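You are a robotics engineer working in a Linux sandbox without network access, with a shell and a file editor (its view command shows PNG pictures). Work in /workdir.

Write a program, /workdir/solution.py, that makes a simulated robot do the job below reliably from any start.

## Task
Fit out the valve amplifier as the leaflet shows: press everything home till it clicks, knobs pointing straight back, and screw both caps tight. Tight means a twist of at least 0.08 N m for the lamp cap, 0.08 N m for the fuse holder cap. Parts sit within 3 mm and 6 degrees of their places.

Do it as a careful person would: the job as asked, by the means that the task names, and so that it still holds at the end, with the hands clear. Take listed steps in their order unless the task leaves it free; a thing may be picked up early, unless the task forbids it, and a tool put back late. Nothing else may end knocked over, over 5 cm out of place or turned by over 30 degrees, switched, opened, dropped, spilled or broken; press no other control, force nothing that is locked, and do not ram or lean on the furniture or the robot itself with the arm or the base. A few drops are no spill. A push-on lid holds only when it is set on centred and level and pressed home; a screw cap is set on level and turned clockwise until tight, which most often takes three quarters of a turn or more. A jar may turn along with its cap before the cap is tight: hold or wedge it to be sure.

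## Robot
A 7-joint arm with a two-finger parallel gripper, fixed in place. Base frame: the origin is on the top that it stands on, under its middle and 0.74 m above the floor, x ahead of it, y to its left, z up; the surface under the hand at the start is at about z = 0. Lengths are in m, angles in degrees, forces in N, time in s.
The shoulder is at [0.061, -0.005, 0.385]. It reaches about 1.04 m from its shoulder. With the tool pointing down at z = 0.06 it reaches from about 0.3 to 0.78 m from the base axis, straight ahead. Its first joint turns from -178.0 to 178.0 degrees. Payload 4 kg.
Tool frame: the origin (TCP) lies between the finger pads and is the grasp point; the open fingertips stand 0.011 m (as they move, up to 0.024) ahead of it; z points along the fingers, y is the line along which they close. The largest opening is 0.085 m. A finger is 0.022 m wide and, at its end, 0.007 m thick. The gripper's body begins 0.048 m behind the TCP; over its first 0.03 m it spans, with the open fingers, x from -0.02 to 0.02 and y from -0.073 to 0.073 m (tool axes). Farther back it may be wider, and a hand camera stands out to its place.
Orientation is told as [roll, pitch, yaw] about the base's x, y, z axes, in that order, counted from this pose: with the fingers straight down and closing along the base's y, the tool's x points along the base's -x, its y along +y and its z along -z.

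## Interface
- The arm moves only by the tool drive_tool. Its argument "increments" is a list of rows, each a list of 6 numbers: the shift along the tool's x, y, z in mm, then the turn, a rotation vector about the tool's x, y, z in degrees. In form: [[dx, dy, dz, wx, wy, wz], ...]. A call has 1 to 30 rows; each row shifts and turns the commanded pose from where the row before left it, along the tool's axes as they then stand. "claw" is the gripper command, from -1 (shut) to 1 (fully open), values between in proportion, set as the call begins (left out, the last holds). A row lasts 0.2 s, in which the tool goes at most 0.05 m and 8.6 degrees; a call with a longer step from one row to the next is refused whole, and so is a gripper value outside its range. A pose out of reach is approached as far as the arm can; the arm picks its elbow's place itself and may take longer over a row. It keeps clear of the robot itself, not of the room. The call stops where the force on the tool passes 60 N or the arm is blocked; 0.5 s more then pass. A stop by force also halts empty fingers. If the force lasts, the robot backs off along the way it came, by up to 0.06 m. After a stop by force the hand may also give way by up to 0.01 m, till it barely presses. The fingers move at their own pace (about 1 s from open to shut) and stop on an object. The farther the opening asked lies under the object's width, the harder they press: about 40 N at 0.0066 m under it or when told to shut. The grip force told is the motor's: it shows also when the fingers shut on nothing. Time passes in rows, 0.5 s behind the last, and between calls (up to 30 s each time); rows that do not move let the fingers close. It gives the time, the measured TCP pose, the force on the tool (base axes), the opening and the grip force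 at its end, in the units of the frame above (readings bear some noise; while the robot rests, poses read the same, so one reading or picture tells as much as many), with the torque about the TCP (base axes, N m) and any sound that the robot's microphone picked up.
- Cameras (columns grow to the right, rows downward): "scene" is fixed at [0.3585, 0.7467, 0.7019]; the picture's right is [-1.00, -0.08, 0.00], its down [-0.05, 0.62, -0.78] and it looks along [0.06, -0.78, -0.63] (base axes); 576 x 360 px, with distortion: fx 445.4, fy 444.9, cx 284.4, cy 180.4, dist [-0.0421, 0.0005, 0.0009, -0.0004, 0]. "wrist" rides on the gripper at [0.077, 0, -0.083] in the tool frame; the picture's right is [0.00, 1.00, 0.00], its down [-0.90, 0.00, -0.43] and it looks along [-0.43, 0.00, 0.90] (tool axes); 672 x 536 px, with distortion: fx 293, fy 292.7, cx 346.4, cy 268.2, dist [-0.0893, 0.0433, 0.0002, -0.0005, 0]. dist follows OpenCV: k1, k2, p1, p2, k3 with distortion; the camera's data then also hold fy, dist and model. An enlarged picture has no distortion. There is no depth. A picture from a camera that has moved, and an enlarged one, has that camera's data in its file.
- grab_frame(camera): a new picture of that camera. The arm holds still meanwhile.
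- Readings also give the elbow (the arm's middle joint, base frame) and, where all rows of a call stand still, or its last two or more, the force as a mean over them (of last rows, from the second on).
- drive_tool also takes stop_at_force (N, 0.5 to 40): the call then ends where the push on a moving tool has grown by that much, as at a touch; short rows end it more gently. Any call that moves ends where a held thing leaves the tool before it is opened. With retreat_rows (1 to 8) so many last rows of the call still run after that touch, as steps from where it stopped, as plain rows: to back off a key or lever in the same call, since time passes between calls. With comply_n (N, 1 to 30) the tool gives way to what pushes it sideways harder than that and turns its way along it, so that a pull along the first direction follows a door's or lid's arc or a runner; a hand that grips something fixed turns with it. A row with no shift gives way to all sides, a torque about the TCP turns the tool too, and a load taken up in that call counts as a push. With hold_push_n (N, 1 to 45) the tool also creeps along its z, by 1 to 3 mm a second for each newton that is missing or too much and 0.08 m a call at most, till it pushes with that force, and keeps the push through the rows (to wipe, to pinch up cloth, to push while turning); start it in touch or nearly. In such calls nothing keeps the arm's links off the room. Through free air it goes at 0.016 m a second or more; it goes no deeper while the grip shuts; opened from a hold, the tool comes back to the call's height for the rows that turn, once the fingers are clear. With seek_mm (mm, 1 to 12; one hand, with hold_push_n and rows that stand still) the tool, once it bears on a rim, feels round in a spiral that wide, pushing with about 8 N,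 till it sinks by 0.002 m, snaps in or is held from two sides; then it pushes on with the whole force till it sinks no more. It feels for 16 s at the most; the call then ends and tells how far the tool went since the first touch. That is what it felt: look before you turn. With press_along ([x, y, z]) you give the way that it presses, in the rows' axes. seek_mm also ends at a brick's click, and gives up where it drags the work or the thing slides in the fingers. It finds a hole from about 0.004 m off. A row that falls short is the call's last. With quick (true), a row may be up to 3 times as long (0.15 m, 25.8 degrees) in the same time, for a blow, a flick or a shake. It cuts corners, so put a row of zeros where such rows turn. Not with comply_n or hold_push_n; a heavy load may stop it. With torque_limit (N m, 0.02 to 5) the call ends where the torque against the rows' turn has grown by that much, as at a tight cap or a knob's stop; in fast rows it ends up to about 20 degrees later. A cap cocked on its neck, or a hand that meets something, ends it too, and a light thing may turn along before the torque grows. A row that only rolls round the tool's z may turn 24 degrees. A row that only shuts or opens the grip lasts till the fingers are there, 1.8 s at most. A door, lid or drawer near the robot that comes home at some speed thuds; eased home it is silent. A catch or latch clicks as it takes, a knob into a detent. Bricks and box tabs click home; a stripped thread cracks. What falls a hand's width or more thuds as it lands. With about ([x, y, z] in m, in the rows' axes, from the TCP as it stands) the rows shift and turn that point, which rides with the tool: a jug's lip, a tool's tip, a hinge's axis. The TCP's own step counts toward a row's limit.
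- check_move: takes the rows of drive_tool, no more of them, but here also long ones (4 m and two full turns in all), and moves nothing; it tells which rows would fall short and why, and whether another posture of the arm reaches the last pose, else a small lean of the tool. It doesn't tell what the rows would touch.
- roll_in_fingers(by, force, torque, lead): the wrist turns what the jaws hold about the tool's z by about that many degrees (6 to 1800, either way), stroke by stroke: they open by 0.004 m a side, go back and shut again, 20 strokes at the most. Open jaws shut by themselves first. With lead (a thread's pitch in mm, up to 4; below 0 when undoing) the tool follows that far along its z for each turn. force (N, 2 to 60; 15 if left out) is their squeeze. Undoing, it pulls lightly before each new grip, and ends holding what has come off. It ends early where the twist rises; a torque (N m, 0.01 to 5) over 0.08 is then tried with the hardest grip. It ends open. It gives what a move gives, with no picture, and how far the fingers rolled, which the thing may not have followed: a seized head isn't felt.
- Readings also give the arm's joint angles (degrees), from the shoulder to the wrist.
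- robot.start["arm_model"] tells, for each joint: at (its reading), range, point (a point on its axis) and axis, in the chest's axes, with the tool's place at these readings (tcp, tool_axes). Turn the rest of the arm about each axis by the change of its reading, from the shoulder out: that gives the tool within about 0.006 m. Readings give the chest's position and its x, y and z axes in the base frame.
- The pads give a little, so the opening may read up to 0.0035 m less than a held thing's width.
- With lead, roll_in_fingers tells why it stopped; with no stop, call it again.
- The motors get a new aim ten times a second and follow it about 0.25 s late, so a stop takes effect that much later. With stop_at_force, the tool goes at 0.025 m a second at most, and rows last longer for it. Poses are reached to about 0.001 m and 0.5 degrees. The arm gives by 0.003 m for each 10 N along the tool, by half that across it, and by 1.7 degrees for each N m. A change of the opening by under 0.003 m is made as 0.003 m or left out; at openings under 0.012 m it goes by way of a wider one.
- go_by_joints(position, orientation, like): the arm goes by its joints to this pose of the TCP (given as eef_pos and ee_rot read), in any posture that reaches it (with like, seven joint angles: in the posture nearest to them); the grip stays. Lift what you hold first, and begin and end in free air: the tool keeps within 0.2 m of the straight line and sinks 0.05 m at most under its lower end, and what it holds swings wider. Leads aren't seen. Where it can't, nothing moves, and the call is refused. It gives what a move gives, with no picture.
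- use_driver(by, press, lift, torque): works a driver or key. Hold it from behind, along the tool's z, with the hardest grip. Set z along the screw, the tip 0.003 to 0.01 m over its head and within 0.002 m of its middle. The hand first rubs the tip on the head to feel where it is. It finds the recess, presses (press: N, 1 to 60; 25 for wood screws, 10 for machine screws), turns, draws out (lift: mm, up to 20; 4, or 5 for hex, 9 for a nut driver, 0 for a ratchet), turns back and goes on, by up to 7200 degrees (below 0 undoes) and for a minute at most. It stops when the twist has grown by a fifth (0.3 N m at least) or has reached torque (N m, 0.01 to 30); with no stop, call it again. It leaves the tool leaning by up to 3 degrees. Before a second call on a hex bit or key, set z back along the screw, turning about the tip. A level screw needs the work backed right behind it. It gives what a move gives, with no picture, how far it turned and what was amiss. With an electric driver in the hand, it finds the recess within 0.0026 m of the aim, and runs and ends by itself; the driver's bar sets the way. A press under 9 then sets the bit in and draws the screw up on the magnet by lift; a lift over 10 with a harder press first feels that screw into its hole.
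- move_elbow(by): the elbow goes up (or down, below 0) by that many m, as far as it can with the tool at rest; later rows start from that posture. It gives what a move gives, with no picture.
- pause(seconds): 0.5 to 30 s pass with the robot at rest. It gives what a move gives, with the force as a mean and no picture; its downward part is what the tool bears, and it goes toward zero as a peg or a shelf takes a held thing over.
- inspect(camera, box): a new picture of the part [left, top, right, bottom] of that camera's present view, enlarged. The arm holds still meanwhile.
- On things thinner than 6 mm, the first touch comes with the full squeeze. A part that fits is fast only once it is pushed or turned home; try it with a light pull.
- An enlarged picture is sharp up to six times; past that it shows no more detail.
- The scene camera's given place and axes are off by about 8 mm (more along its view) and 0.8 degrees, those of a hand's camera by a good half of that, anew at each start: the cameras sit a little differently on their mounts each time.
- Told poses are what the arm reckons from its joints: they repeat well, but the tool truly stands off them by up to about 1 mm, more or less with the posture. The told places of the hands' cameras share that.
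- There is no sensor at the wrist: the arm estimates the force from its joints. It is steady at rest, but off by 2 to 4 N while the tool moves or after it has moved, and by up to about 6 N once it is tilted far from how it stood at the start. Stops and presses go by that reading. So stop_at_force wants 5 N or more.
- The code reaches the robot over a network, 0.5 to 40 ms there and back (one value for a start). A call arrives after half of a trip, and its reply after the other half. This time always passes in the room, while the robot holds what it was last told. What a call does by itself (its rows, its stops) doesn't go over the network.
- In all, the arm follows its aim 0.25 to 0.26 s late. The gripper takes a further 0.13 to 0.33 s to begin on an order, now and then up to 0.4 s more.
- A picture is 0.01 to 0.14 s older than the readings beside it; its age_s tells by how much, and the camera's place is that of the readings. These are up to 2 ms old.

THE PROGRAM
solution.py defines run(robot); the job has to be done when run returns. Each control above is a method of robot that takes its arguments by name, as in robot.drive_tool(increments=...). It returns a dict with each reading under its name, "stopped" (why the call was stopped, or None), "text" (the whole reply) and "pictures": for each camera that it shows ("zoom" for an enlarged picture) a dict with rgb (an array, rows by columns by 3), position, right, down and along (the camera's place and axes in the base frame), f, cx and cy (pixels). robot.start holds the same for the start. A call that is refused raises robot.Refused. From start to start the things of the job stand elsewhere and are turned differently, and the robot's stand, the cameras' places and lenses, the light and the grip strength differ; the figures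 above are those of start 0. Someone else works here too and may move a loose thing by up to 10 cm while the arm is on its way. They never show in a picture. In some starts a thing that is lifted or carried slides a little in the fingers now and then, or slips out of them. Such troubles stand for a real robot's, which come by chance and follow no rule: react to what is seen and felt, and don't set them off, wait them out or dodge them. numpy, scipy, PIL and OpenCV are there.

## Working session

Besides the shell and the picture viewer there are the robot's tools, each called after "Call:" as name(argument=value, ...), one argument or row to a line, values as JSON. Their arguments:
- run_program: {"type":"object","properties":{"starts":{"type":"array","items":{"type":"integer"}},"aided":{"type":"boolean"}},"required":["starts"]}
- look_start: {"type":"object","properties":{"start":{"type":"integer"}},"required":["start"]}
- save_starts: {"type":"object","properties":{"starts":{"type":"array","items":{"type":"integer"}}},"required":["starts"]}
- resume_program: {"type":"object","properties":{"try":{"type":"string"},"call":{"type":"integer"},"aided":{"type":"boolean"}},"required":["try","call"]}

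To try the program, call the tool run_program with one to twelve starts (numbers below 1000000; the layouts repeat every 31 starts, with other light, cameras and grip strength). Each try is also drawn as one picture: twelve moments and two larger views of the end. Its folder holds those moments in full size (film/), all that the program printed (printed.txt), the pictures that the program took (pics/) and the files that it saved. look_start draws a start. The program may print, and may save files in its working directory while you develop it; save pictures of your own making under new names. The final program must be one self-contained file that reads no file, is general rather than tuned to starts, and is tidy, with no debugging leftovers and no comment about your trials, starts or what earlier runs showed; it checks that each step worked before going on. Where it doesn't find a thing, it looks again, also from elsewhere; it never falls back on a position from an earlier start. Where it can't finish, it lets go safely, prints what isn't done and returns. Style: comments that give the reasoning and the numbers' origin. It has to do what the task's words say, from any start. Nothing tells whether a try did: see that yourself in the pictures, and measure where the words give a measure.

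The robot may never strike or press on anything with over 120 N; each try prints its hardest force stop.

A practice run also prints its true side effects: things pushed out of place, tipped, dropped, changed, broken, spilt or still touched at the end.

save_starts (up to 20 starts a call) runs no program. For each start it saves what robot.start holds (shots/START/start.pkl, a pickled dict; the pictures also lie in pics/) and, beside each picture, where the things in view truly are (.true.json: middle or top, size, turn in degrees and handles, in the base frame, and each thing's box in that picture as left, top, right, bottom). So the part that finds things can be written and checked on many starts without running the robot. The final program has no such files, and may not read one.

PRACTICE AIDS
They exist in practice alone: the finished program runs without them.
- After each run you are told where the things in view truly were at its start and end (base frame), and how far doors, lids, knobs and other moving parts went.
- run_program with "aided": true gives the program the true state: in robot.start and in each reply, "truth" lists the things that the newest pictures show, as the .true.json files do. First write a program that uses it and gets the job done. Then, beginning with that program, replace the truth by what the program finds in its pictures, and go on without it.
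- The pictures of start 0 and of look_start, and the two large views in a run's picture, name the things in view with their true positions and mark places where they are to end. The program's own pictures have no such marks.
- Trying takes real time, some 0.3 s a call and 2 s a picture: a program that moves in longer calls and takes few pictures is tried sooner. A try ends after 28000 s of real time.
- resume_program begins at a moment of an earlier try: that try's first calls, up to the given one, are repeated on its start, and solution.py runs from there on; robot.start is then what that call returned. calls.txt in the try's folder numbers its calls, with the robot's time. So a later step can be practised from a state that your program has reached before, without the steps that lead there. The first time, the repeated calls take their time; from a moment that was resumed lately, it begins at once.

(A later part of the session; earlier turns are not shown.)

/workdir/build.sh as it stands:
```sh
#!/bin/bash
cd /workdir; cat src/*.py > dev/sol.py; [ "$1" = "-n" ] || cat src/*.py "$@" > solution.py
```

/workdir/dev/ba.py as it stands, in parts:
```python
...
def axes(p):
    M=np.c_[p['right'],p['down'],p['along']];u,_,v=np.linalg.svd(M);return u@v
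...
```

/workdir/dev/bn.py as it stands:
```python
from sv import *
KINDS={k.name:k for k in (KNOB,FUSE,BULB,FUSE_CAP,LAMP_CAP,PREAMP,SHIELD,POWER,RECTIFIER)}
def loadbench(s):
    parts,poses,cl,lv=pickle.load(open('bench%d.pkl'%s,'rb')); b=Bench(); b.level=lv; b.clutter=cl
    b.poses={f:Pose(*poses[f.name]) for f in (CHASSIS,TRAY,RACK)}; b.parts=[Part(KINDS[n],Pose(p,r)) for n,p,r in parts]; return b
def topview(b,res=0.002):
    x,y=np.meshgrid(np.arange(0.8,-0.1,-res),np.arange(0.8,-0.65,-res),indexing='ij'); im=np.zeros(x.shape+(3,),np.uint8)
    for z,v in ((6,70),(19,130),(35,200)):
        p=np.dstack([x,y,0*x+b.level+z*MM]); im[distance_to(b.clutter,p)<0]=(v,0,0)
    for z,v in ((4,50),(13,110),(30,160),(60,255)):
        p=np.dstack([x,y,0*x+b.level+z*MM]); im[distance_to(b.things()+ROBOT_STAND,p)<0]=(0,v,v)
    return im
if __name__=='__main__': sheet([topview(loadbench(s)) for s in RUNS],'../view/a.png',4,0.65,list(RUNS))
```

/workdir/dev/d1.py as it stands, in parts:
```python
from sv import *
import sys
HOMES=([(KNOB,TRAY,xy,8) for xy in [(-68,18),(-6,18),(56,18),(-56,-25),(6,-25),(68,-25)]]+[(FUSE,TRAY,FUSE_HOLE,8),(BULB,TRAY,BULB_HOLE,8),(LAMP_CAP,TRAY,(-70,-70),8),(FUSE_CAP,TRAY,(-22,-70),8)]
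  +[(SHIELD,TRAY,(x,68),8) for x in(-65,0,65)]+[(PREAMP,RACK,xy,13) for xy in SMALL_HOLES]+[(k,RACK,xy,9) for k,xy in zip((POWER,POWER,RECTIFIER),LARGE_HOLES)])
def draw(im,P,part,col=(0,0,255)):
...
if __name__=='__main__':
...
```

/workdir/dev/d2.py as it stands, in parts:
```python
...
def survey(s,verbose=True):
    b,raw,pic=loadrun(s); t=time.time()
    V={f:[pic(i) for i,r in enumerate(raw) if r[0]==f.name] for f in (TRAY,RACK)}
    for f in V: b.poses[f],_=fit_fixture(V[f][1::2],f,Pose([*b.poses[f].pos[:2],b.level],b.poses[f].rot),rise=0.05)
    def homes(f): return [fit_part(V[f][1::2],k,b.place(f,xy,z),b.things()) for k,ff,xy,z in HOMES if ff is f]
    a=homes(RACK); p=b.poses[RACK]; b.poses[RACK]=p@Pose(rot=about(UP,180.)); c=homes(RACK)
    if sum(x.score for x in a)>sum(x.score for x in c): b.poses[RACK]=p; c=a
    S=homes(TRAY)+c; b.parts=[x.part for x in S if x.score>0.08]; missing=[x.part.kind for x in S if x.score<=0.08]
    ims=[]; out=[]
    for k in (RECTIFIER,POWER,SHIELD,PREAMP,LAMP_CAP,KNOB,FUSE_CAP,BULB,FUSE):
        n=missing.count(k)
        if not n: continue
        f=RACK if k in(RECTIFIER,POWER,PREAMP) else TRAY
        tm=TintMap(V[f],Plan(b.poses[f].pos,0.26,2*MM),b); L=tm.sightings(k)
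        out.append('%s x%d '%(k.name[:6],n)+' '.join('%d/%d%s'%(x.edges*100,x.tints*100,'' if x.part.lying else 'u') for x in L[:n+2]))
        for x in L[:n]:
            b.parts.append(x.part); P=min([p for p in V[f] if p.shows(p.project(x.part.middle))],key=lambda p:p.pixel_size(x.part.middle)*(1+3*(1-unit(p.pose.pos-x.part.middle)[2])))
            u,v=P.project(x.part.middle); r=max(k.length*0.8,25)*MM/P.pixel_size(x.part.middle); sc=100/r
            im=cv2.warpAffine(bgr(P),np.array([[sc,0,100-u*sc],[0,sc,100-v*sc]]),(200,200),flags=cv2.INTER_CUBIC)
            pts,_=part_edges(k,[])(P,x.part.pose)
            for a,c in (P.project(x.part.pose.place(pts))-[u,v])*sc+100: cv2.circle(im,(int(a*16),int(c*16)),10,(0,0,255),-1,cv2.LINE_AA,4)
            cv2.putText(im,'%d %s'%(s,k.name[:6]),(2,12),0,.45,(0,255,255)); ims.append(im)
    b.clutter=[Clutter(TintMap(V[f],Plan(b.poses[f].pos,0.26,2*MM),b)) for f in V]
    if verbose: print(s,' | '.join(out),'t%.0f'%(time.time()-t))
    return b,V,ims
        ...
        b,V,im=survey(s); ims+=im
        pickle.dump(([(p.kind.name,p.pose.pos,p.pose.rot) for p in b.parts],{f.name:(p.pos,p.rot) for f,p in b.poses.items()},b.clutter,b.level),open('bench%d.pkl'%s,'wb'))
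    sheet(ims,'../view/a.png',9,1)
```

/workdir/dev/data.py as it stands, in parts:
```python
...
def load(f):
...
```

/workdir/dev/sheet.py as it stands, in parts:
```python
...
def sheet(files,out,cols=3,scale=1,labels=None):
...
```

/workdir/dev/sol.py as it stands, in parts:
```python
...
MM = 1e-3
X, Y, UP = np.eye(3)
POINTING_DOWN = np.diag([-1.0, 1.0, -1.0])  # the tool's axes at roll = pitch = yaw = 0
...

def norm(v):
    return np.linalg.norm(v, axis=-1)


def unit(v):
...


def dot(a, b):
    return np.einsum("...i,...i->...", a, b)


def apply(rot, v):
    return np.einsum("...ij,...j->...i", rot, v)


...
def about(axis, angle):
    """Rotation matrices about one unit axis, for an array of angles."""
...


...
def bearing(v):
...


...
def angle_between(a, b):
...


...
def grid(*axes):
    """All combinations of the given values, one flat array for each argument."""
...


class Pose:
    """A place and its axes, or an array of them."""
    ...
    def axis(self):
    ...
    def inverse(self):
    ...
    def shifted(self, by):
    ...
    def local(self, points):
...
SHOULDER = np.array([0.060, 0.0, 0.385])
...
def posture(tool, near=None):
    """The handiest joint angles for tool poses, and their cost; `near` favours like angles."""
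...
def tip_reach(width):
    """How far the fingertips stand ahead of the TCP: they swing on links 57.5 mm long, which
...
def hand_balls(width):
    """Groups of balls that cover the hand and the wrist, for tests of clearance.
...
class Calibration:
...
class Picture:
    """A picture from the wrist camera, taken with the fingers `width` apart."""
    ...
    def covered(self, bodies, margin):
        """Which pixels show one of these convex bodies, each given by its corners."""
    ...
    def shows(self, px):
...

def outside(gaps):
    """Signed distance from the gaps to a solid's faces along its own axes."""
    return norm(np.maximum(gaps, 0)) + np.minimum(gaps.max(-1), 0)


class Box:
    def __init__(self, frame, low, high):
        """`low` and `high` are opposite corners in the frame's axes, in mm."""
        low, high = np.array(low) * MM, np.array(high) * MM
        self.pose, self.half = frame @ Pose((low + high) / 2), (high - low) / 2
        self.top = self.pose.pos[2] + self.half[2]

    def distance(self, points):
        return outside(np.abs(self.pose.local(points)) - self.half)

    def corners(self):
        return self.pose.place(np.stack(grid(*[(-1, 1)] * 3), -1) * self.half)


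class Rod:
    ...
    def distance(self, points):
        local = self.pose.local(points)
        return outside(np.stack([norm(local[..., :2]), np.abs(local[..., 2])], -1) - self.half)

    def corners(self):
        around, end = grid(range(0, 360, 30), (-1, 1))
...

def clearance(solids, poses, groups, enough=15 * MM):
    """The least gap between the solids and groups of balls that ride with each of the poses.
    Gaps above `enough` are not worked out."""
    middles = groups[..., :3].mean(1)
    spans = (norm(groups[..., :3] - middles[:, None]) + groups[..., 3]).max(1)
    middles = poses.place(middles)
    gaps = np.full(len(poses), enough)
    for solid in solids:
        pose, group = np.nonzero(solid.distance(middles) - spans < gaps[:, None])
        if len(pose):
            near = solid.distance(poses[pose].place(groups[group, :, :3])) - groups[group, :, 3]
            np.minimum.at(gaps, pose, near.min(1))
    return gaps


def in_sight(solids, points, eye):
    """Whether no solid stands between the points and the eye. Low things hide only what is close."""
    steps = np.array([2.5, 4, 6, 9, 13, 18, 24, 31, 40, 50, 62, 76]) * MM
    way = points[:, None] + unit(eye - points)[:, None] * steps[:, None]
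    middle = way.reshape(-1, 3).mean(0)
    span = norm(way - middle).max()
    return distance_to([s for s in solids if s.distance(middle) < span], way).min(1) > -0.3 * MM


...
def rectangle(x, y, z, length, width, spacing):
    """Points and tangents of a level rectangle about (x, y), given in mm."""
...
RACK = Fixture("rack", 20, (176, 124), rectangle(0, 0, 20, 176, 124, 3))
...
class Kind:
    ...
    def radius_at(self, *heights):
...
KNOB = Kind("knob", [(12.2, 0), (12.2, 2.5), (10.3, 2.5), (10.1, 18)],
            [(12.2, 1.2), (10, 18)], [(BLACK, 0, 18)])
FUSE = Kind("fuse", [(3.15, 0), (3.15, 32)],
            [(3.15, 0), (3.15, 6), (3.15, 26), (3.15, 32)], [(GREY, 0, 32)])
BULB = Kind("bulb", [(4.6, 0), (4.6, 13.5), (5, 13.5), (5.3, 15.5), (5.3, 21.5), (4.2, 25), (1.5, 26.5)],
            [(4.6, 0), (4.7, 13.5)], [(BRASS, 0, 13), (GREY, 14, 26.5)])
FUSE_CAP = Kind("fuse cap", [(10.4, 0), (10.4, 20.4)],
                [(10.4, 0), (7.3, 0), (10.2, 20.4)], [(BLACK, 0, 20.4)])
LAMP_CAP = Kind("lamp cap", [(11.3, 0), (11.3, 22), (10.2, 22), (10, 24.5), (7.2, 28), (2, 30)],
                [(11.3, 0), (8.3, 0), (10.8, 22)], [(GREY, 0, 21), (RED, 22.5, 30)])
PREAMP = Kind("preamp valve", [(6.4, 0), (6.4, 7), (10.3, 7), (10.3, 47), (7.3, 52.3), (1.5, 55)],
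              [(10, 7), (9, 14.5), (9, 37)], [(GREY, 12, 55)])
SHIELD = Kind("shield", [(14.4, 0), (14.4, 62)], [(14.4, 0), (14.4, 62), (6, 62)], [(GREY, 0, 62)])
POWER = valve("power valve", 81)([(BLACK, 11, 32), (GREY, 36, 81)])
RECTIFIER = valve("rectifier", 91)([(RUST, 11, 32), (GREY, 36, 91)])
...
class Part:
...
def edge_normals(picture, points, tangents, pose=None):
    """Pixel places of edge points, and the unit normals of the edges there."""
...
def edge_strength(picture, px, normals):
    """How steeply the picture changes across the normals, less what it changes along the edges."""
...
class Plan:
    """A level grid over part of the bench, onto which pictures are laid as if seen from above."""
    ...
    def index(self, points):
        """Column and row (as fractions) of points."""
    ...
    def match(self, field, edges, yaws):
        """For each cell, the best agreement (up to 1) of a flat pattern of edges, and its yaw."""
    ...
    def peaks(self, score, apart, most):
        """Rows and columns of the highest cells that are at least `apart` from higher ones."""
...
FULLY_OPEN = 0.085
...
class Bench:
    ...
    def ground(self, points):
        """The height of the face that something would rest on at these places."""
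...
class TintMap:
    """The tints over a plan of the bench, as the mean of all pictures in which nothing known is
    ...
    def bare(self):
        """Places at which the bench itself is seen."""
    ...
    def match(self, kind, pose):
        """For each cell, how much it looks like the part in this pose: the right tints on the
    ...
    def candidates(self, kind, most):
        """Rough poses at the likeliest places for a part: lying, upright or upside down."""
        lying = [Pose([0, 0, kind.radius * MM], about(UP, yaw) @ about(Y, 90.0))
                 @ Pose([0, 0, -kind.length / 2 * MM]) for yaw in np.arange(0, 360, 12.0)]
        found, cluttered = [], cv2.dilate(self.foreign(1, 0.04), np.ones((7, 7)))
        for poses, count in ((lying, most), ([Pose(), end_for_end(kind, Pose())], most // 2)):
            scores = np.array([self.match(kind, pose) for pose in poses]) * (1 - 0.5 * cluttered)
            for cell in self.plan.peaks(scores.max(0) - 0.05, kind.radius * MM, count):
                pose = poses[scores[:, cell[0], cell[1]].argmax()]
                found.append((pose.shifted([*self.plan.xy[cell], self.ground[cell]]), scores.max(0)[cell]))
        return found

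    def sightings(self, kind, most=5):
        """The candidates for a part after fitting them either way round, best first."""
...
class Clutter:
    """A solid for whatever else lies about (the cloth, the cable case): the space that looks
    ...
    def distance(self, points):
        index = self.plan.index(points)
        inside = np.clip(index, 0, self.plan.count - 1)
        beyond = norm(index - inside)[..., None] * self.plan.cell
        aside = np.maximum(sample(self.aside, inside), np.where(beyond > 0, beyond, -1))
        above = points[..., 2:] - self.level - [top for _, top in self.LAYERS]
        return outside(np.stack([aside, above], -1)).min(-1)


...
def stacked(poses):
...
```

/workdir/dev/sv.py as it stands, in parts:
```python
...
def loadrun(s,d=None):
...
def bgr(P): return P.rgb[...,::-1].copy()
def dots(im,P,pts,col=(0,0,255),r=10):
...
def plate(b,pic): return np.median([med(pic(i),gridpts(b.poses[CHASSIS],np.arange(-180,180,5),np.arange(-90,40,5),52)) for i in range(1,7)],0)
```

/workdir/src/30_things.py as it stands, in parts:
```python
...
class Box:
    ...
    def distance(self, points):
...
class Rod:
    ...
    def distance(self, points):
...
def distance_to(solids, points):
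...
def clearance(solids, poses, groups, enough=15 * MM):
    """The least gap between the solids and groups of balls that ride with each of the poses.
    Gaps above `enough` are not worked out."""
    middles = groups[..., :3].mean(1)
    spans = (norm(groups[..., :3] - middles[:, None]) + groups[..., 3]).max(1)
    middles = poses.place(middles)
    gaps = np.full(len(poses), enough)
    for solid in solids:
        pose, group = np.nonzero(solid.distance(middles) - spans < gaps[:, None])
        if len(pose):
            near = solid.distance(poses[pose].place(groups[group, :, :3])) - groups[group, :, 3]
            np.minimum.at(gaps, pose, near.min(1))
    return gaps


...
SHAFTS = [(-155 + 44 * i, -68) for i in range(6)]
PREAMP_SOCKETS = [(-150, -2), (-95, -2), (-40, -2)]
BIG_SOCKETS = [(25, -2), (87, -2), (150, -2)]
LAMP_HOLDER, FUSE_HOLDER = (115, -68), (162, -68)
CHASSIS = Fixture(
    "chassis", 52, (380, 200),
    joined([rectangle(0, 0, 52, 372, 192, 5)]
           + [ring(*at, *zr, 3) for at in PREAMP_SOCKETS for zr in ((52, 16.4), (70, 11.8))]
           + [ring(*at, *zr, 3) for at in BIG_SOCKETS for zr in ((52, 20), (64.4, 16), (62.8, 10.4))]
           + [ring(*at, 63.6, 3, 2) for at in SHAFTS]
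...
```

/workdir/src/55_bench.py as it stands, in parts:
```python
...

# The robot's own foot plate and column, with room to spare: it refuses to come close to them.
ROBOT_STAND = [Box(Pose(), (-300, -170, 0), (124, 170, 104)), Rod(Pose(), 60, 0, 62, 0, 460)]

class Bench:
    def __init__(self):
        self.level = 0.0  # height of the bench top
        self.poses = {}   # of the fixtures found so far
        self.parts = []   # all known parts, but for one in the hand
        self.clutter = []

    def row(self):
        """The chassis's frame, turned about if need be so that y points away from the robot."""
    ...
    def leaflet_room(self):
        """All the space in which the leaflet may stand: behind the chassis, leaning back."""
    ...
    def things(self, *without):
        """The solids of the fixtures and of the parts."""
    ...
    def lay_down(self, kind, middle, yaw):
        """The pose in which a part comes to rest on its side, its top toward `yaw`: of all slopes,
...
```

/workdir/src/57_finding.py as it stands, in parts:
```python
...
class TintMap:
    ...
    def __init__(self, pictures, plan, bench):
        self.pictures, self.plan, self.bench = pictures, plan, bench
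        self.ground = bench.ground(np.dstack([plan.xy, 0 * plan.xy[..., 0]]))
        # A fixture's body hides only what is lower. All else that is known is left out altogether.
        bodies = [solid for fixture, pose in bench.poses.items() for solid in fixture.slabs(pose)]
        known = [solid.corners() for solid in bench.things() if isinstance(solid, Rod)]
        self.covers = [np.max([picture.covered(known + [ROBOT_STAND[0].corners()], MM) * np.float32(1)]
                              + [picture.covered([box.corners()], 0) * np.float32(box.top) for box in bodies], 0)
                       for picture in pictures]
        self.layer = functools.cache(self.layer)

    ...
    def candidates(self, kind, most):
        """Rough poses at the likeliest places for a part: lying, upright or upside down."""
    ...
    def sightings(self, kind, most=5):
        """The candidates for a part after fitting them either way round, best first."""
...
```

View /workdir/view/a.png

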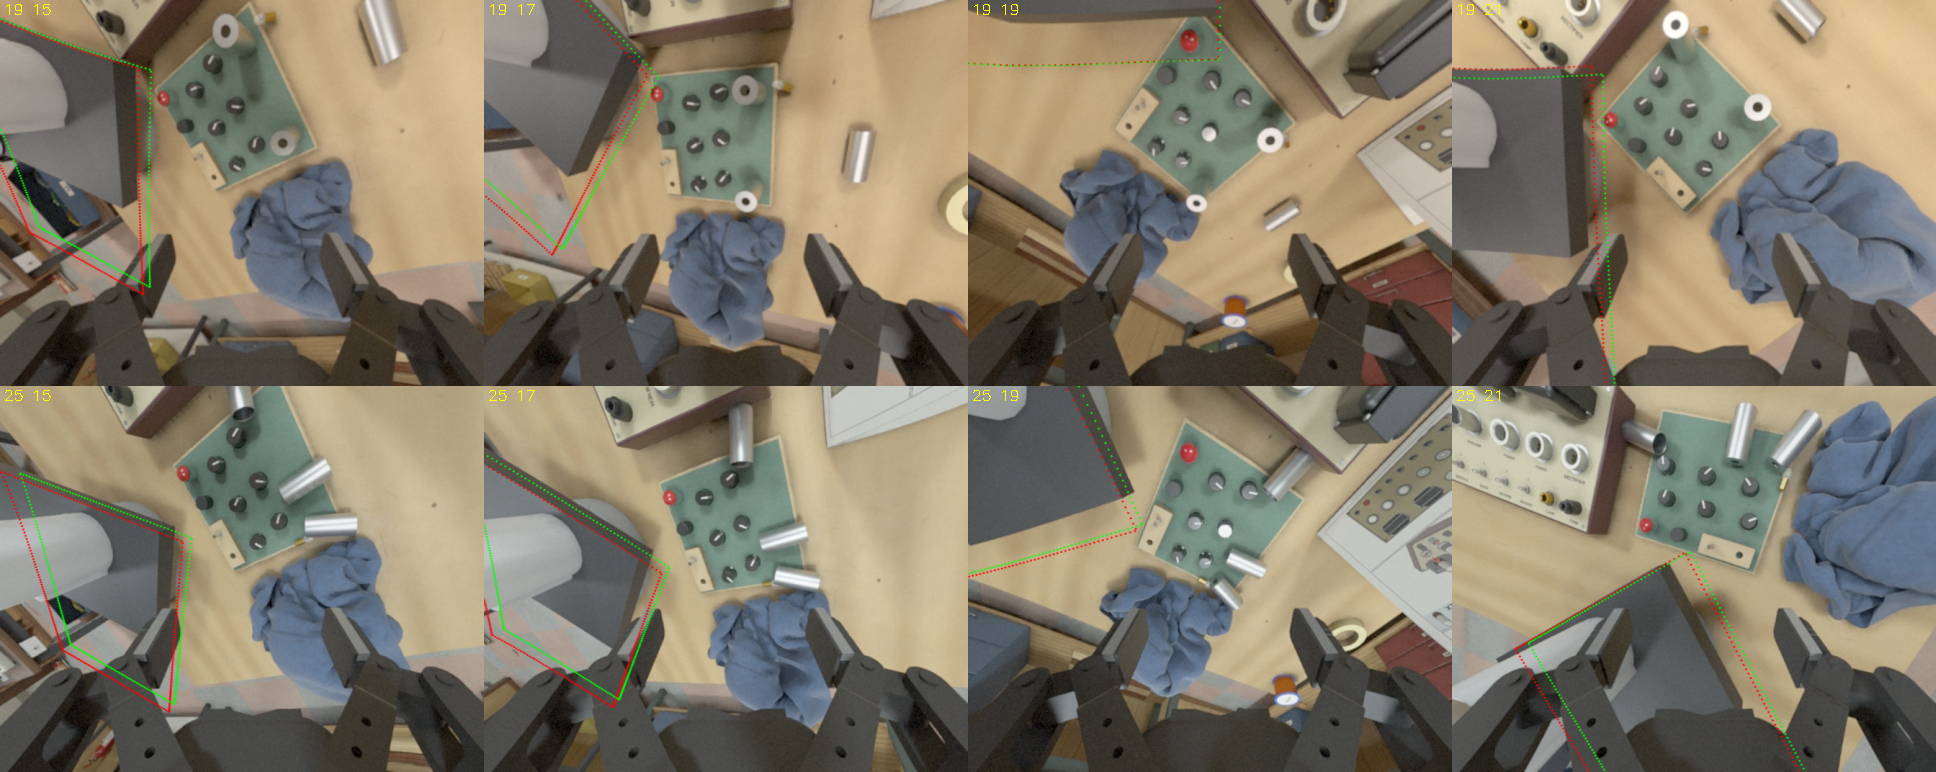

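```bash
cd /workdir/dev; cat > plate.py <<'EOF'
from bn import *
ims=[];lab=[]
def line(a,b,n=40): a,b=np.array(a,float),np.array(b,float); return np.linspace(a,b,n)*MM,np.tile(unit(b-a),(n,1))
for s in (19,25,13,5,0):
    b,raw,pic=loadrun(s)
    Ps=[pic(i) for i,r in enumerate(raw) if r[1]=='wrist'][:15]
    def sc(l):
        S=[]
        for P in Ps:
            px,n=edge_normals(P,*l); ok=P.shows(px)&(P.pose.local(l[0])[:,2]>0.05)
            if ok.sum()>15: S.append(np.sqrt(edge_strength(P,px,n))[ok].mean())
        return np.sum(S)/max(len(S),2)
    for name,f,rng in (('-y',lambda v,z:line((-60,-v,z),(110,-v,z)),(100,180)),('+y',lambda v,z:line((-60,v,z),(110,v,z)),(100,180)),('x',lambda v,z:line((v,-100,z),(v,100,z)),(90,150))):
        vs,zs=np.arange(*rng,1.5),np.arange(30,120,2.)
        M=np.array([[sc(f(v,z)) for v in vs] for z in zs],np.float32); pk=np.argwhere(M==cv2.dilate(M,np.ones((9,5)))); pk=sorted(pk,key=lambda p:-M[tuple(p)])[:3]
        print(s,name,[(float(vs[j]),float(zs[i]),round(float(M[i,j]),2)) for i,j in pk],end=' ')
    print()
EOF
python3 plate.py
```

```text
19 -y [(130.0, 100.0, 1.07), (136.0, 94.0, 0.72), (146.5, 90.0, 0.58)] 19 +y [(176.5, 118.0, 0.24), (148.0, 106.0, 0.21), (154.0, 88.0, 0.13)] 19 x [(120.0, 64.0, 0.93), (120.0, 98.0, 0.88), (142.5, 112.0, 0.79)] 
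25 -y [(130.0, 102.0, 1.07), (131.5, 72.0, 0.82), (140.5, 94.0, 0.76)] 25 +y [(121.0, 106.0, 0.15), (125.5, 104.0, 0.15), (130.0, 104.0, 0.14)] 25 x [(123.0, 70.0, 1.2), (121.5, 102.0, 0.98), (100.5, 44.0, 0.62)] 
13 -y [(130.0, 100.0, 0.99), (139.0, 84.0, 0.7), (145.0, 74.0, 0.55)] 13 +y [(179.5, 116.0, 0.33), (175.0, 118.0, 0.32), (128.5, 104.0, 0.31)] 13 x [(123.0, 68.0, 1.08), (121.5, 100.0, 0.9), (133.5, 110.0, 0.6)] 
5 -y [(130.0, 100.0, 1.08), (142.0, 94.0, 0.84), (131.5, 74.0, 0.71)] 5 +y [(179.5, 118.0, 0.39), (137.5, 100.0, 0.25), (125.5, 106.0, 0.24)] 5 x [(120.0, 68.0, 1.03), (121.5, 102.0, 0.9), (139.5, 116.0, 0.73)] 
0 -y [(131.5, 104.0, 1.04), (146.5, 92.0, 0.72), (139.0, 112.0, 0.67)] 0 +y [(179.5, 118.0, 0.54), (136.0, 36.0, 0.12), (100.0, 114.0, 0.12)] 0 x [(127.5, 80.0, 0.91), (124.5, 108.0, 0.9), (117.0, 66.0, 0.87)] 
```

```bash
cd /workdir/dev; python3 -c "
from bn import *
ims=[]
for s in (0,19,13):
    st=pickle.load(open('../shots/%d/start.pkl'%s,'rb')); P=Picture(st['pictures']['scene'],Calibration(),0.085)
    im=(255*(bgr(P)/255.)**0.6).astype(np.uint8)
    for w,c in((260,(0,0,255)),(330,(0,255,0))): dots(im,P,rectangle(-90,0,100,420,w,8)[0],c,10)
    ims.append(im[100:,280:])
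sheet(ims,'../view/a.png',3,1.6)
"
```

```text
(no output)
```

View /workdir/view/a.png

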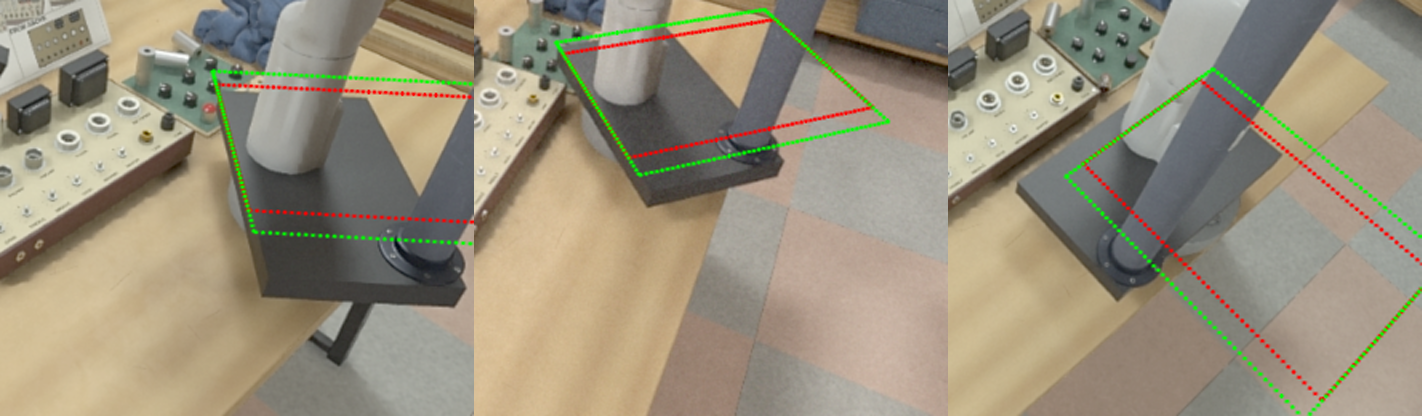

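```bash
cd /workdir && python3 - <<'EOF'
s=open('src/55_bench.py').read()
s=s.replace('''# The robot's own foot plate and column, with room to spare: it refuses to come close to them.
ROBOT_STAND = [Box(Pose(), (-300, -170, 0), (124, 170, 104)), Rod(Pose(), 60, 0, 62, 0, 460)]''','''# The robot's own foot plate, its column, and the post on the plate.
ROBOT_STAND = [Box(Pose(), (-90, -133, 0), (123, 215, 103)), Rod(Pose(), 60, 0, 62, 0, 460),
               Rod(Pose(), -30, 170, 45, 0, 900)]''')
s=s.replace('''        self.clutter = []
''','''        self.clutter = []
        self.bare = np.zeros((0, 2))  # places where the bench top itself was seen
''')
open('src/55_bench.py','w').write(s)
s=open('src/30_things.py').read()
s=s.replace('''    middles = poses.place(middles)
    gaps = np.full(len(poses), enough)
    for solid in solids:
''','''    middles = poses.place(middles)
    gaps = np.full(len(poses), enough)
    if not len(poses):
        return gaps
    centre = middles.mean((0, 1))
    extent = (norm(middles - centre) + spans).max() + enough
    for solid in (solid for solid in solids if solid.distance(centre) < extent):
''')
open('src/30_things.py','w').write(s)
EOF
cat > src/65_grips.py <<'EOF'
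# --------------------------------------------------------------------------------------
# Choosing how to hold a part
# --------------------------------------------------------------------------------------

SPINS = np.arange(0, 360, 15.0)  # of the hand about a part's axis
PAD_HALF, PAD_DEPTH = 11, 28     # mm of a finger's pad that are used
LEAST_MARGIN = 2 * MM            # between a part and each open finger
LEAST_GAP = 0.8 * MM             # between the hand and anything else


@dataclass
class Grips:
    """Ways to hold a kind of part: the tool's pose in the part's frame before any spin about its
    axis, the width held, and a cost that is 0 for a perfectly firm and sure grip."""
    pose: Pose
    width: np.ndarray
    cost: np.ndarray

    def __getitem__(self, index):
        return Grips(self.pose[index], self.width[index], self.cost[index])

    def tools(self, pose):
        """Tool poses (grip, spin) on a part at this pose."""
        return (pose @ Pose(rot=about(UP, SPINS)))[None] @ self.pose[:, None]

    @property
    def tilt(self):
        return angle_between(self.pose.axis, -UP)


@functools.cache
def side_grips(kind):
    """Grips across the part's width. The hand tilts about the line along which the fingers close:
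    at 0 it comes over the part's top, at 90 from the side."""
    step = np.clip(kind.radius / 3.5, 1.2, 4)
    tilts = np.r_[0, np.outer((1, -1), [8, 15, 22, 30, 37, 45, 52, 60, 68, *range(75, 180, 15)]).ravel()]
    tilt, out, up = grid(tilts, step * np.arange(-6, 7),
                         np.arange(0, kind.length + 8, max(step, kind.length / 16)))
    rot, tip = POINTING_DOWN @ about(Y, tilt), np.stack([out, 0 * out, up], -1)
    # How far each point of the part's axis lies inside the pad's outline.
    heights = np.arange(0.25, kind.length, 0.5)
    across, _, ahead = np.moveaxis((np.outer(heights, UP) - tip[:, None]) @ rot, -1, 0)
    inset = np.minimum(PAD_HALF - np.abs(across), -ahead)
    radii = kind.radius_at(heights)
    half = np.sqrt(np.maximum(radii ** 2 - np.minimum(inset + 0.7, 0) ** 2, 0)).max(1)
    touching = (inset > 0.8) & (-ahead < PAD_DEPTH) & (radii > half[:, None] - 0.45)
    contact, deepest = 0.5 * touching.sum(1), np.where(touching, inset, 0).max(1)
    off_middle = np.abs((touching @ heights) / np.maximum(touching.sum(1), 1) / kind.length - 0.55)
    cost = (2.5 * np.maximum(0, 1 - contact / min(1.3 * kind.radius + 3, 16)) ** 2
            + 2 * np.maximum(0, 1 - deepest / min(kind.radius, 7)) ** 2 + 1.5 * off_middle)
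    width = np.round(2 * half) * MM
    grips = Grips(Pose(tip * MM, rot) @ Pose(-np.outer(tip_reach(width), UP)), width, cost)
    grips = grips[(contact >= 2.5) & (half > kind.radius - 2.3)]  # never by the pins
    # The part's far end must not meet the knuckles.
    return grips[hand_gaps(kind.solids(Pose()), grips.pose, grips.width + 5 * MM, MM) > 0]


@functools.cache
def end_grips(kind):
    """Grips from end to end, for a part that lies too close to other things to be taken by its sides."""
    aside, depth = grid((0, -3, 3, -6, 6), (kind.radius * 0.4, kind.radius * 0.7))
    width = np.full(len(aside), kind.length * MM)
    pose = Pose([0, 0, kind.length / 2 * MM], about(X, 90.0)) @ Pose(
        np.stack([aside * MM, 0 * aside, depth * MM - tip_reach(width)], -1))
    return Grips(pose, width, 1 + np.abs(aside) / 6 + (1 - depth / kind.radius))[width < FULLY_OPEN - 3 * MM]


def hand_gaps(solids, tools, widths, enough):
    gaps = np.zeros(len(tools))
    for width in np.unique(widths.round(3)):
        use = widths.round(3) == width
        gaps[use] = clearance(solids, tools[use], hand_balls(min(width, FULLY_OPEN)), enough)
    return gaps


@dataclass
class Goal:
    """Where to put a part down."""
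    pose: Pose
    cost: float = 0.0
    keyed: bool = False  # whether its turn about its own axis matters
    seat: object = None  # the hole or shaft that it goes into or onto, if any


@dataclass
class Transfer:
    grip: Pose  # the tool in the part's frame
    width: float
    goal: Goal
    place: Pose  # the tool at the goal
    cost: float


class Planner:
    def __init__(self, bench):
        self.bench = bench
        self.failed = []  # tool poses at which a grasp went wrong

    def rate(self, tools, widths, *without):
        """The cost of having the hand at these poses (any array shape), open and shut."""
        bench, shape = self.bench, tools.pos.shape[:-1]
        tools, widths = stacked([tools]), np.broadcast_to(widths, shape).ravel()
        cost = np.where(tools.axis[:, 2] < -0.3, 0.0, np.inf)  # at most 72 degrees from upright
        solids = bench.solids(*without)
        slabs = [s for s in solids if isinstance(s, Box) and s.top < tools.pos[:, 2].min() - 5 * MM]
        others = [s for s in solids if s not in slabs]

        def add(costs):
            use = np.flatnonzero(np.isfinite(cost))
            if len(use):
                cost[use] += costs(tools[use], widths[use])

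        def nearness(solids, opened, ample, weight, least=LEAST_GAP):
            def costs(tools, widths):
                gaps = hand_gaps(solids, tools, widths + opened, ample)
                return np.where(gaps < least, np.inf, weight * np.minimum(1 - gaps / ample, 3) ** 2)
            return costs

        add(nearness(slabs, 0, 3 * MM, 1))
        add(nearness(others, 2 * LEAST_MARGIN, 7 * MM, 3))
        add(lambda tools, _: posture(tools)[1])
        add(nearness(others, 0, 2 * MM, 0))
        add(nearness(bench.leaflet_room(), 0, 20 * MM, 1, least=-np.inf))
        # Clutter is known only roughly, and cloth gives way, so nearing it merely costs.
        add(nearness(bench.clutter, 2 * LEAST_MARGIN, 6 * MM, 1, least=-np.inf))
        for pose in self.failed:
            alike = (norm(tools.pos - pose.pos) < 12 * MM) & (dot(tools.rot, pose.rot).sum(-1) > 2.85)
            cost += 3 * alike
        return cost.reshape(shape)

    def plan(self, part, goals, grips, ignoring=None, limit=12.0):
        """The cheapest transfer of a part to one of the goals, or None if all cost over the limit."""
        upright = [goal.pose.axis[2] > 0.7 for goal in goals]
        floor = grips.cost + (tilt_cost(grips.tilt) if all(upright) else 0)
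        best, order = None, np.argsort(floor)
        size = 400 if part.lying else 60
        for first in range(0, len(order), size):
            if floor[order[first]] + min(goal.cost for goal in goals) > limit - 0.8:
                break
            batch = grips[order[first:first + size]]
            picks = batch.tools(part.pose)
            askew = angle_between(picks.rot[..., 1], UP) - 90  # of the line along which they close
            sound = np.abs(askew) < 36
            pick = np.full(sound.shape, np.inf)
            if sound.any():
                pick[sound] = self.rate(picks[sound], (batch.width[:, None] + 0 * askew)[sound], part, ignoring)
            pick += batch.cost[:, None] + (askew / 20) ** 2
            for goal in goals:
                use = np.flatnonzero(pick.min(1) + floor[order[first]] - batch.cost + goal.cost < limit)
                use = use[np.argsort(pick.min(1)[use])[:60]]
                if not len(use):
                    continue
                places = batch[use].tools(goal.pose)
                place = (self.rate(places, batch.width[use, None], part, ignoring) + goal.cost
                         + tilt_cost(angle_between(places.axis, -UP))
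                         + ((angle_between(places.rot[..., 1], UP) - 90) / 10) ** 2)
                total = pick[use] + (place if goal.keyed else place.min(1, keepdims=True))
                grip, spin = np.unravel_index(total.argmin(), total.shape)
                if total[grip, spin] < limit:
                    limit = total[grip, spin]
                    best = Transfer(part.pose.inverse() @ picks[use[grip], spin], batch.width[use[grip]], goal,
                                    places[grip, spin if goal.keyed else place[grip].argmin()], limit)
        return best

    def free_places(self, part, count=3):
        """Open, level places within easy reach, the nearest to the part first."""
        bench = self.bench
        cells, hits = np.unique(np.round(bench.bare / 0.03), axis=0, return_counts=True)
        points = np.c_[cells * 0.03, np.full(len(cells), bench.level)][hits > 0.9 * hits.max()]
        room = distance_to(bench.things(part) + ROBOT_STAND + bench.clutter + bench.leaflet_room(),
                           points + UP * 6 * MM)
        reach = norm((points - SHOULDER)[:, :2])
        # Keep a hand's breadth from where no bench was seen: that may be its edge.
        inland = (norm(points[:, None] - points) < 0.065).sum(1) >= 12
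        cost = norm(points - part.middle) + 4 * np.maximum(0, 0.07 - room) + 2 * np.abs(reach - 0.42)
        cost[(room < 0.035) | ~inland] = np.inf
        places = []
        while len(places) < count and np.isfinite(cost.min()):
            places.append(points[cost.argmin()])
            cost[norm(points - places[-1]) < 0.05] = np.inf
        return places


def tilt_cost(tilt):
    """A hand that comes from above presses best and leaves the part straightest."""
    return (tilt / 40) ** 2


EOF
python3 - <<'EOF'
s=open('/workdir/dev/d2.py').read()
s=s.replace("    b.clutter=[Clutter(TintMap(V[f],Plan(b.poses[f].pos,0.26,2*MM),b)) for f in V]\n","    tms=[TintMap(V[f],Plan(b.poses[f].pos,0.26,2*MM),b) for f in V]; b.clutter=[Clutter(t) for t in tms]; b.bare=np.vstack([t.bare() for t in tms])\n").replace("b.clutter,b.level)","b.clutter,b.level,b.bare)")
open('/workdir/dev/d2.py','w').write(s)
s=open('/workdir/dev/bn.py').read()
s=s.replace("parts,poses,cl,lv=","parts,poses,cl,lv,bare=").replace("b.clutter=cl","b.clutter=cl; b.bare=bare")
open('/workdir/dev/bn.py','w').write(s)
EOF
./build.sh -n; cd dev; (python3 d2.py 0 10 13 16 17 19 > /dev/null & python3 d2.py 25 28 5 9 22 26 | tail -1; wait)
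cat > p1.py <<'EOF'
from bn import *
import sys
SE=[(KNOB,xy,55) for xy in SHAFTS]+[(FUSE,FUSE_HOLDER,52),(BULB,LAMP_HOLDER,52),(FUSE_CAP,FUSE_HOLDER,70),(LAMP_CAP,LAMP_HOLDER,60)]+[(PREAMP,xy,53) for xy in PREAMP_SOCKETS]+[(SHIELD,xy,54) for xy in PREAMP_SOCKETS]+[(k,xy,53.3) for k,xy in zip((POWER,POWER,RECTIFIER),BIG_SOCKETS)]
def desc(T,part):
    if T is None: return 'NONE'
    tip=T.grip.place([0,0,tip_reach(T.width)])/MM
    return 'c%.1f a%d h%d w%d'%(T.cost,angle_between(T.grip.axis,-UP),tip[2],T.width*1e3)
if __name__=='__main__':
  t=time.time(); print([(k.name,len(side_grips(k).cost)) for k in KINDS.values()],time.time()-t)
  for s in map(int,sys.argv[1:]):
    b=loadbench(s); pl=Planner(b); out=[]; t0=time.time()
    for k,xy,z in SE:
        part=min([p for p in b.parts if p.kind is k and not p.fitted],key=lambda p:p.lying); t=time.time()
        goal=b.place(CHASSIS,xy,z)@Pose(rot=about(UP,90.))
        goals=[Goal(goal,keyed=k is KNOB)]+([Goal(goal.shifted(UP*6*MM),1)] if k in(BULB,FUSE) else [])
        T=pl.plan(part,goals,side_grips(k)); o='%s%s %s'%(k.name[:2]+k.name[-1],'*' if part.lying else '',desc(T,part))
        if part.lying or T is None:
            fp=pl.free_places(part)
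            o+=' [up %s]'%desc(pl.plan(part,[Goal(Pose(p)) for p in fp],side_grips(k)),part)
            if T is None:
                lg=[Goal(b.lay_down(k,fp[0],y)) for y in (0,90,180,270)]
                o+=' [lay %s][end %s]'%(desc(pl.plan(part,lg,side_grips(k)),part),desc(pl.plan(part,lg,end_grips(k)),part) if len(end_grips(k).cost) else '-')
        if part.lying or T is None or T.cost>3: out.append(o+' t%.0f'%(time.time()-t))
        part.pose=goal; part.fitted=True
    print(s,'T%.0f'%(time.time()-t0),' | '.join(out),flush=True)
EOF
python3 p1.py 13 19
```

```text
26 rectif x1 60/47 12/6 8/5u | power  x1 24/20 15/19u 11/13 | shield x2 67/81 65/78 21/43 22/40 | preamp x2 47/78 45/67 42/64 36/52u t13
[('knob', 758), ('fuse', 5833), ('bulb', 4547), ('fuse cap', 1962), ('lamp cap', 2004), ('preamp valve', 3838), ('shield', 3470), ('power valve', 2341), ('rectifier', 2384)] 1.9327561855316162
13 T86 lap* c2.1 a29 h6 w23 [up c2.3 a29 h9 w23] t1 | pre* NONE [up NONE] [lay NONE][end c4.9 a90 h27 w55] t21 | shd* c4.0 a68 h40 w29 [up c3.8 a51 h23 w29] t5 | shd* c7.3 a44 h40 w29 [up c5.6 a59 h12 w29] t10Traceback (most recent call last):
  File "/workdir/dev/p1.py", line 18, in <module>
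    fp=pl.free_places(part)
  File "/workdir/dev/sol.py", line 1475, in free_places
    points = np.c_[cells * 0.03, np.full(len(cells), bench.level)][hits > 0.9 * hits.max()]
                                                                                ~~~~~~~~^^
    return umr_maximum(a, axis, None, out, keepdims, initial, where)
ValueError: zero-size array to reduction operation maximum which has no identity
```

```bash
cd /workdir && python3 - <<'EOF'
s=open('src/57_finding.py').read()
a=s.index('        self.covers = [np.max('); b=s.index('        self.layer = functools.cache')
s=s[:a]+'''        self.covers = []  # for each pixel, the height below which it shows nothing of use
        for picture in pictures:
            cover = np.full(picture.open.shape, -1, np.float32)
            for box in sorted(bodies, key=lambda box: box.top):
                cover[picture.covered([box.corners()], 0) > 0] = box.top
            cover[picture.covered(known + [ROBOT_STAND[0].corners()], MM) > 0] = 1
            self.covers.append(cover)
'''+s[b:]
open('src/57_finding.py','w').write(s)
EOF
./build.sh -n; cd dev; python3 -c "
from d2 import *
b,V,ims=survey(26); b.parts=[p for p in b.parts if p.kind not in(POWER,SHIELD) and not(p.kind is PREAMP and p.lying)]
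tm=TintMap(V[RACK],Plan(b.poses[RACK].pos,0.26,2*MM),b)
for p,m in tm.candidates(POWER,5): print((Part(POWER,p).middle*1e3).round(),bearing(p.axis).round(),p.axis[2].round(),round(m,2))
for x in tm.sightings(POWER): print((x.part.middle*1e3).round(),bearing(x.part.pose.axis).round(),x.edges,x.tints)
"
python3 -m cProfile -s tottime p1.py 13 | head -24
```

```text
26 rectif x1 60/47 12/6 8/5u | power  x1 24/20 15/19u 11/13 | shield x2 67/81 65/78 21/43 22/40 | preamp x2 47/77 45/67 42/64 36/52u t13
[294. 619.  16.] 0.0 0.0 0.35
[424. 275.  16.] 0.0 0.0 0.33
[272. 627.  16.] 144.0 0.0 0.31
[302. 279.  68.] 168.0 0.0 0.28
[384. 283.  16.] 144.0 0.0 0.25
[340. 275.  93.] 0.0 1.0 0.72
[328. 329.  93.] 0.0 1.0 0.61
[295. 626.  16.] -2.0 0.2407315762377805 0.20813337940019958
[339. 277.  93.] -118.0 0.158670967100447 0.1948409852023444
[422. 274.  16.] -5.0 0.11980431142961916 0.1388392861288883
[268. 629.  27.] 135.0 0.11917723574518058 0.13318540481649974
[327. 323.  93.] -112.0 0.131403752886184 0.08819479044582199
[383. 279.  65.] -26.0 0.09486070571334376 0.0834344511027705
[299. 276.  68.] 160.0 0.07973091363454517 0.09387273294829275
[('knob', 758), ('fuse', 5833), ('bulb', 4547), ('fuse cap', 1962), ('lamp cap', 2004), ('preamp valve', 3838), ('shield', 3470), ('power valve', 2341), ('rectifier', 2384)] 1.8520617485046387
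13 T95 lap* c2.1 a29 h6 w23 [up c2.3 a29 h9 w23] t1 | pre* NONE [up NONE] [lay NONE][end c4.9 a90 h27 w55] t24 | shd* c4.0 a68 h40 w29 [up c3.8 a51 h23 w29] t6 | shd* c7.3 a44 h40 w29 [up c5.6 a59 h12 w29] t12
         5221687 function calls (5200751 primitive calls) in 96.868 seconds

   Ordered by: internal time

   ncalls  tottime  percall  cumtime  percall filename:lineno(function)
   178002   58.937    0.000   58.937    0.000 {method 'reduce' of 'numpy.ufunc' objects}
   100151    9.578    0.000   33.964    0.000 _linalg.py:2623(norm)
    50731    7.528    0.000    7.528    0.000 sol.py:130(local)
    42904    3.858    0.000   65.593    0.002 sol.py:405(distance)
    51151    2.727    0.000   52.008    0.001 sol.py:380(outside)
     5135    2.526    0.000    2.549    0.000 sol.py:124(place)
     1154    2.399    0.002   92.611    0.080 sol.py:431(clearance)
    19692    1.575    0.000    1.575    0.000 {method 'nonzero' of 'numpy.ndarray' objects}
     7525    1.261    0.000   16.187    0.002 sol.py:392(distance)
    45856    0.912    0.000    0.969    0.000 shape_base.py:380(stack)
    88003    0.425    0.000    0.615    0.000 _stride_tricks_impl.py:340(_broadcast_to)
      207    0.404    0.002    1.048    0.005 sol.py:168(all_postures)
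     1698    0.295    0.000    0.432    0.000 sol.py:47(about)
     7414    0.286    0.000    0.670    0.000 sol.py:100(__getitem__)
     1069    0.197    0.000    0.197    0.000 {method 'sort' of 'numpy.ndarray' objects}
        9    0.178    0.020    1.848    0.205 sol.py:1341(side_grips)
   100151    0.160    0.000   34.138    0.000 sol.py:23(norm)
```

```bash
cd /workdir && python3 - <<'EOF'
s=open('src/57_finding.py').read()
a=s.index("            scores = np.array([self.match("); b=s.index("        return found\n",a)
s=s[:a]+'''            scores = np.array([self.match(kind, pose) for pose in poses])
            best = scores.max(0) * (1 - 0.4 * cluttered)  # plugs in the cable case look like valves
            cells = self.plan.peaks(scores.max(0) - 0.12, kind.radius * MM, 4 * count)
            for cell in sorted(cells, key=lambda cell: -best[cell])[:count]:
                pose = poses[scores[:, cell[0], cell[1]].argmax()]
                found.append((pose.shifted([*self.plan.xy[cell], self.ground[cell]]), best[cell]))
'''+s[b:]
open('src/57_finding.py','w').write(s)
s=open('src/10_geometry.py').read()
s=s.replace('''def norm(v):
    return np.linalg.norm(v, axis=-1)
''','''def dot(a, b):
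    return np.einsum("...i,...i->...", a, b)


def norm(v):
    return np.sqrt(dot(v, v))
''').replace('''def dot(a, b):
    return np.einsum("...i,...i->...", a, b)


def apply''','def apply')
open('src/10_geometry.py','w').write(s)
s=open('src/30_things.py').read()
a=s.index('def outside('); b=s.index('class Box')
s=s[:a]+'''def outside(*gaps):
    """Signed distance from the gaps to a solid's faces along its own axes."""
    return (np.sqrt(sum(np.maximum(gap, 0) ** 2 for gap in gaps))
            + np.minimum(functools.reduce(np.maximum, gaps), 0))


def coordinates(pose, points):
    """The x, y and z of points in a pose's axes, as three arrays."""
    local = pose.rot.T @ points.reshape(-1, 3).T - (pose.pos @ pose.rot)[:, None]
    return local.reshape((3,) + points.shape[:-1])


'''+s[b:]
s=s.replace("return outside(np.abs(self.pose.local(points)) - self.half)","return outside(*(np.abs(c) - half for c, half in zip(coordinates(self.pose, points), self.half)))")
s=s.replace('''        local = self.pose.local(points)
        return outside(np.stack([norm(local[..., :2]), np.abs(local[..., 2])], -1) - self.half)''','''        x, y, z = coordinates(self.pose, points)
        return outside(np.sqrt(x * x + y * y) - self.half[0], np.abs(z) - self.half[1])''')
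s=s.replace('''        local = self.pose.local(points)
        z, half = local[..., 2], self.heights[-1] / 2
        return outside(np.stack([norm(local[..., :2]) - np.interp(z, self.heights, self.radii),
                                 np.abs(z - half) - half], -1))''','''        (x, y, z), half = coordinates(self.pose, points), self.heights[-1] / 2
        return outside(np.hypot(x, y) - np.interp(z, self.heights, self.radii), np.abs(z - half) - half)''')
a=s.index('def clearance('); b=s.index('def in_sight')
s=s[:a]+'''def clearance(solids, poses, groups, enough=15 * MM, hopeless=-np.inf):
    """The least gap between the solids and groups of balls that ride with each of the poses.
    Gaps above `enough` or below `hopeless` are not worked out exactly."""
    gaps = np.full(len(poses), enough)
    if not len(poses):
        return gaps
    middles = groups[..., :3].mean(1)
    spans = (norm(groups[..., :3] - middles[:, None]) + groups[..., 3]).max(1)
    middles, centre = poses.place(middles), poses.pos.mean(0)
    low, high = middles.min(0), middles.max(0)  # of each group over all poses
    for solid in sorted(solids, key=lambda solid: solid.distance(centre)):
        near = np.flatnonzero(solid.distance((low + high) / 2) - norm(high - low) / 2 - spans < enough)
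        open_poses = np.flatnonzero(gaps > hopeless)
        if len(near) and len(open_poses):
            rough = solid.distance(middles[open_poses[:, None], near])
            gaps[open_poses] = np.minimum(gaps[open_poses], (rough + spans[near]).min(1))
            pose, group = np.nonzero(rough - spans[near] < gaps[open_poses, None])
            pose, group = open_poses[pose], near[group]
            exact = solid.distance(poses[pose].place(groups[group, :, :3])) - groups[group, :, 3]
            np.minimum.at(gaps, pose, exact.min(1))
    return gaps


'''+s[b:]
open('src/30_things.py','w').write(s)
s=open('src/57_finding.py').read()
s=s.replace("return outside(np.stack([aside, above], -1)).min(-1)","return functools.reduce(np.minimum, np.moveaxis(outside(aside, above), -1, 0))")
open('src/57_finding.py','w').write(s)
s=open('src/65_grips.py').read()
s=s.replace("def hand_gaps(solids, tools, widths, enough):","def hand_gaps(solids, tools, widths, enough, hopeless=0.0):").replace("FULLY_OPEN)), enough)","FULLY_OPEN)), enough, hopeless)").replace("widths + opened, ample)","widths + opened, ample, least)")
open('src/65_grips.py','w').write(s)
EOF
./build.sh -n; cd dev; (python3 d2.py 0 10 13 16 17 19 & python3 d2.py 25 28 5 9 22 26; wait) | cut -c1-230; python3 -m cProfile -s tottime p1.py 13 | head -16; python3 -c "
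from sol import *; print(hand_balls(0.02).shape)"
```

```text
0 shield x2 66/77 62/80 48/40 14/30u | preamp x1 51/74 44/42 31/39 | bulb x1 51/53 24/21u 14/23u t9
10 shield x1 67/77 56/43 31/36u | bulb x1 41/38 31/23u 22/19u t6
13 shield x2 68/70 65/70 50/51 35/21 | preamp x1 73/86 44/69 28/45 | lamp c x1 46/55 34/31u 11/20u t9
16 shield x1 51/55 49/41 46/40 | preamp x1 50/81 29/73u 42/43 | bulb x1 44/53 34/19u 11/17u t8
17 shield x3 64/77 67/72 61/70 25/25u 21/24u | preamp x2 48/69 49/66 45/41 21/49 | bulb x1 58/57 21/21u 20/20u t10
19 shield x1 60/63 13/36u 12/30u | preamp x1 39/57 37/42 25/44 | bulb x1 59/38 19/33u 7/13u t8
25 shield x3 68/75 66/77 67/73 27/51 21/41u | preamp x1 35/68 35/48 40/41 | bulb x1 51/40 30/23u 20/24u t9
28 shield x1 64/62 51/42 47/41 | preamp x1 66/85 51/69 41/44 | bulb x1 51/29 18/20u 14/12u t8
5 shield x1 59/69 50/45 44/39 | preamp x1 59/80 30/59 28/56 | bulb x1 46/35 34/41u 21/9u t8
9 rectif x1 69/52 21/24u 8/21u | shield x1 66/69 34/43 31/44 | preamp x1 54/71 45/69 37/70 | bulb x1 46/25 25/20u 18/13u t11
22 shield x2 53/74 79/47 27/39 20/47u | preamp x1 53/71 43/69 34/42 | bulb x1 58/27 41/33u 35/19u t11
26 rectif x1 60/47 12/6 8/5u | power  x1 61/23 15/19u 11/13 | shield x2 67/81 65/78 21/43 22/40 | preamp x2 47/77 45/67 25/44 21/44 t13
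[('knob', 758), ('fuse', 5833), ('bulb', 4547), ('fuse cap', 1962), ('lamp cap', 2004), ('preamp valve', 3838), ('shield', 3470), ('power valve', 2341), ('rectifier', 2384)] 1.034735918045044
13 T14 lap* c2.1 a29 h6 w23 [up c2.3 a29 h9 w23] t0 | pre* NONE [up NONE] [lay NONE][end c4.9 a90 h27 w55] t2 | shd* c4.0 a68 h40 w29 [up c3.8 a51 h23 w29] t1 | shd* c7.3 a44 h40 w29 [up c5.6 a59 h12 w29] t2
         5827215 function calls (5805648 primitive calls) in 15.987 seconds

   Ordered by: internal time

   ncalls  tottime  percall  cumtime  percall filename:lineno(function)
     1154    2.772    0.002   11.564    0.010 sol.py:436(clearance)
    11551    2.164    0.000    2.203    0.000 sol.py:124(place)
    78216    1.140    0.000    1.210    0.000 sol.py:386(coordinates)
    43919    0.913    0.000    0.913    0.000 {method 'reduce' of 'numpy.ufunc' objects}
   248896    0.811    0.000    0.811    0.000 sol.py:382(<genexpr>)
    79288    0.729    0.000    2.028    0.000 sol.py:380(outside)
    67184    0.684    0.000    2.634    0.000 sol.py:412(distance)
   100835    0.431    0.000    0.641    0.000 _stride_tricks_impl.py:340(_broadcast_to)
      207    0.426    0.002    1.088    0.005 sol.py:168(all_postures)
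(68, 20, 4)
```

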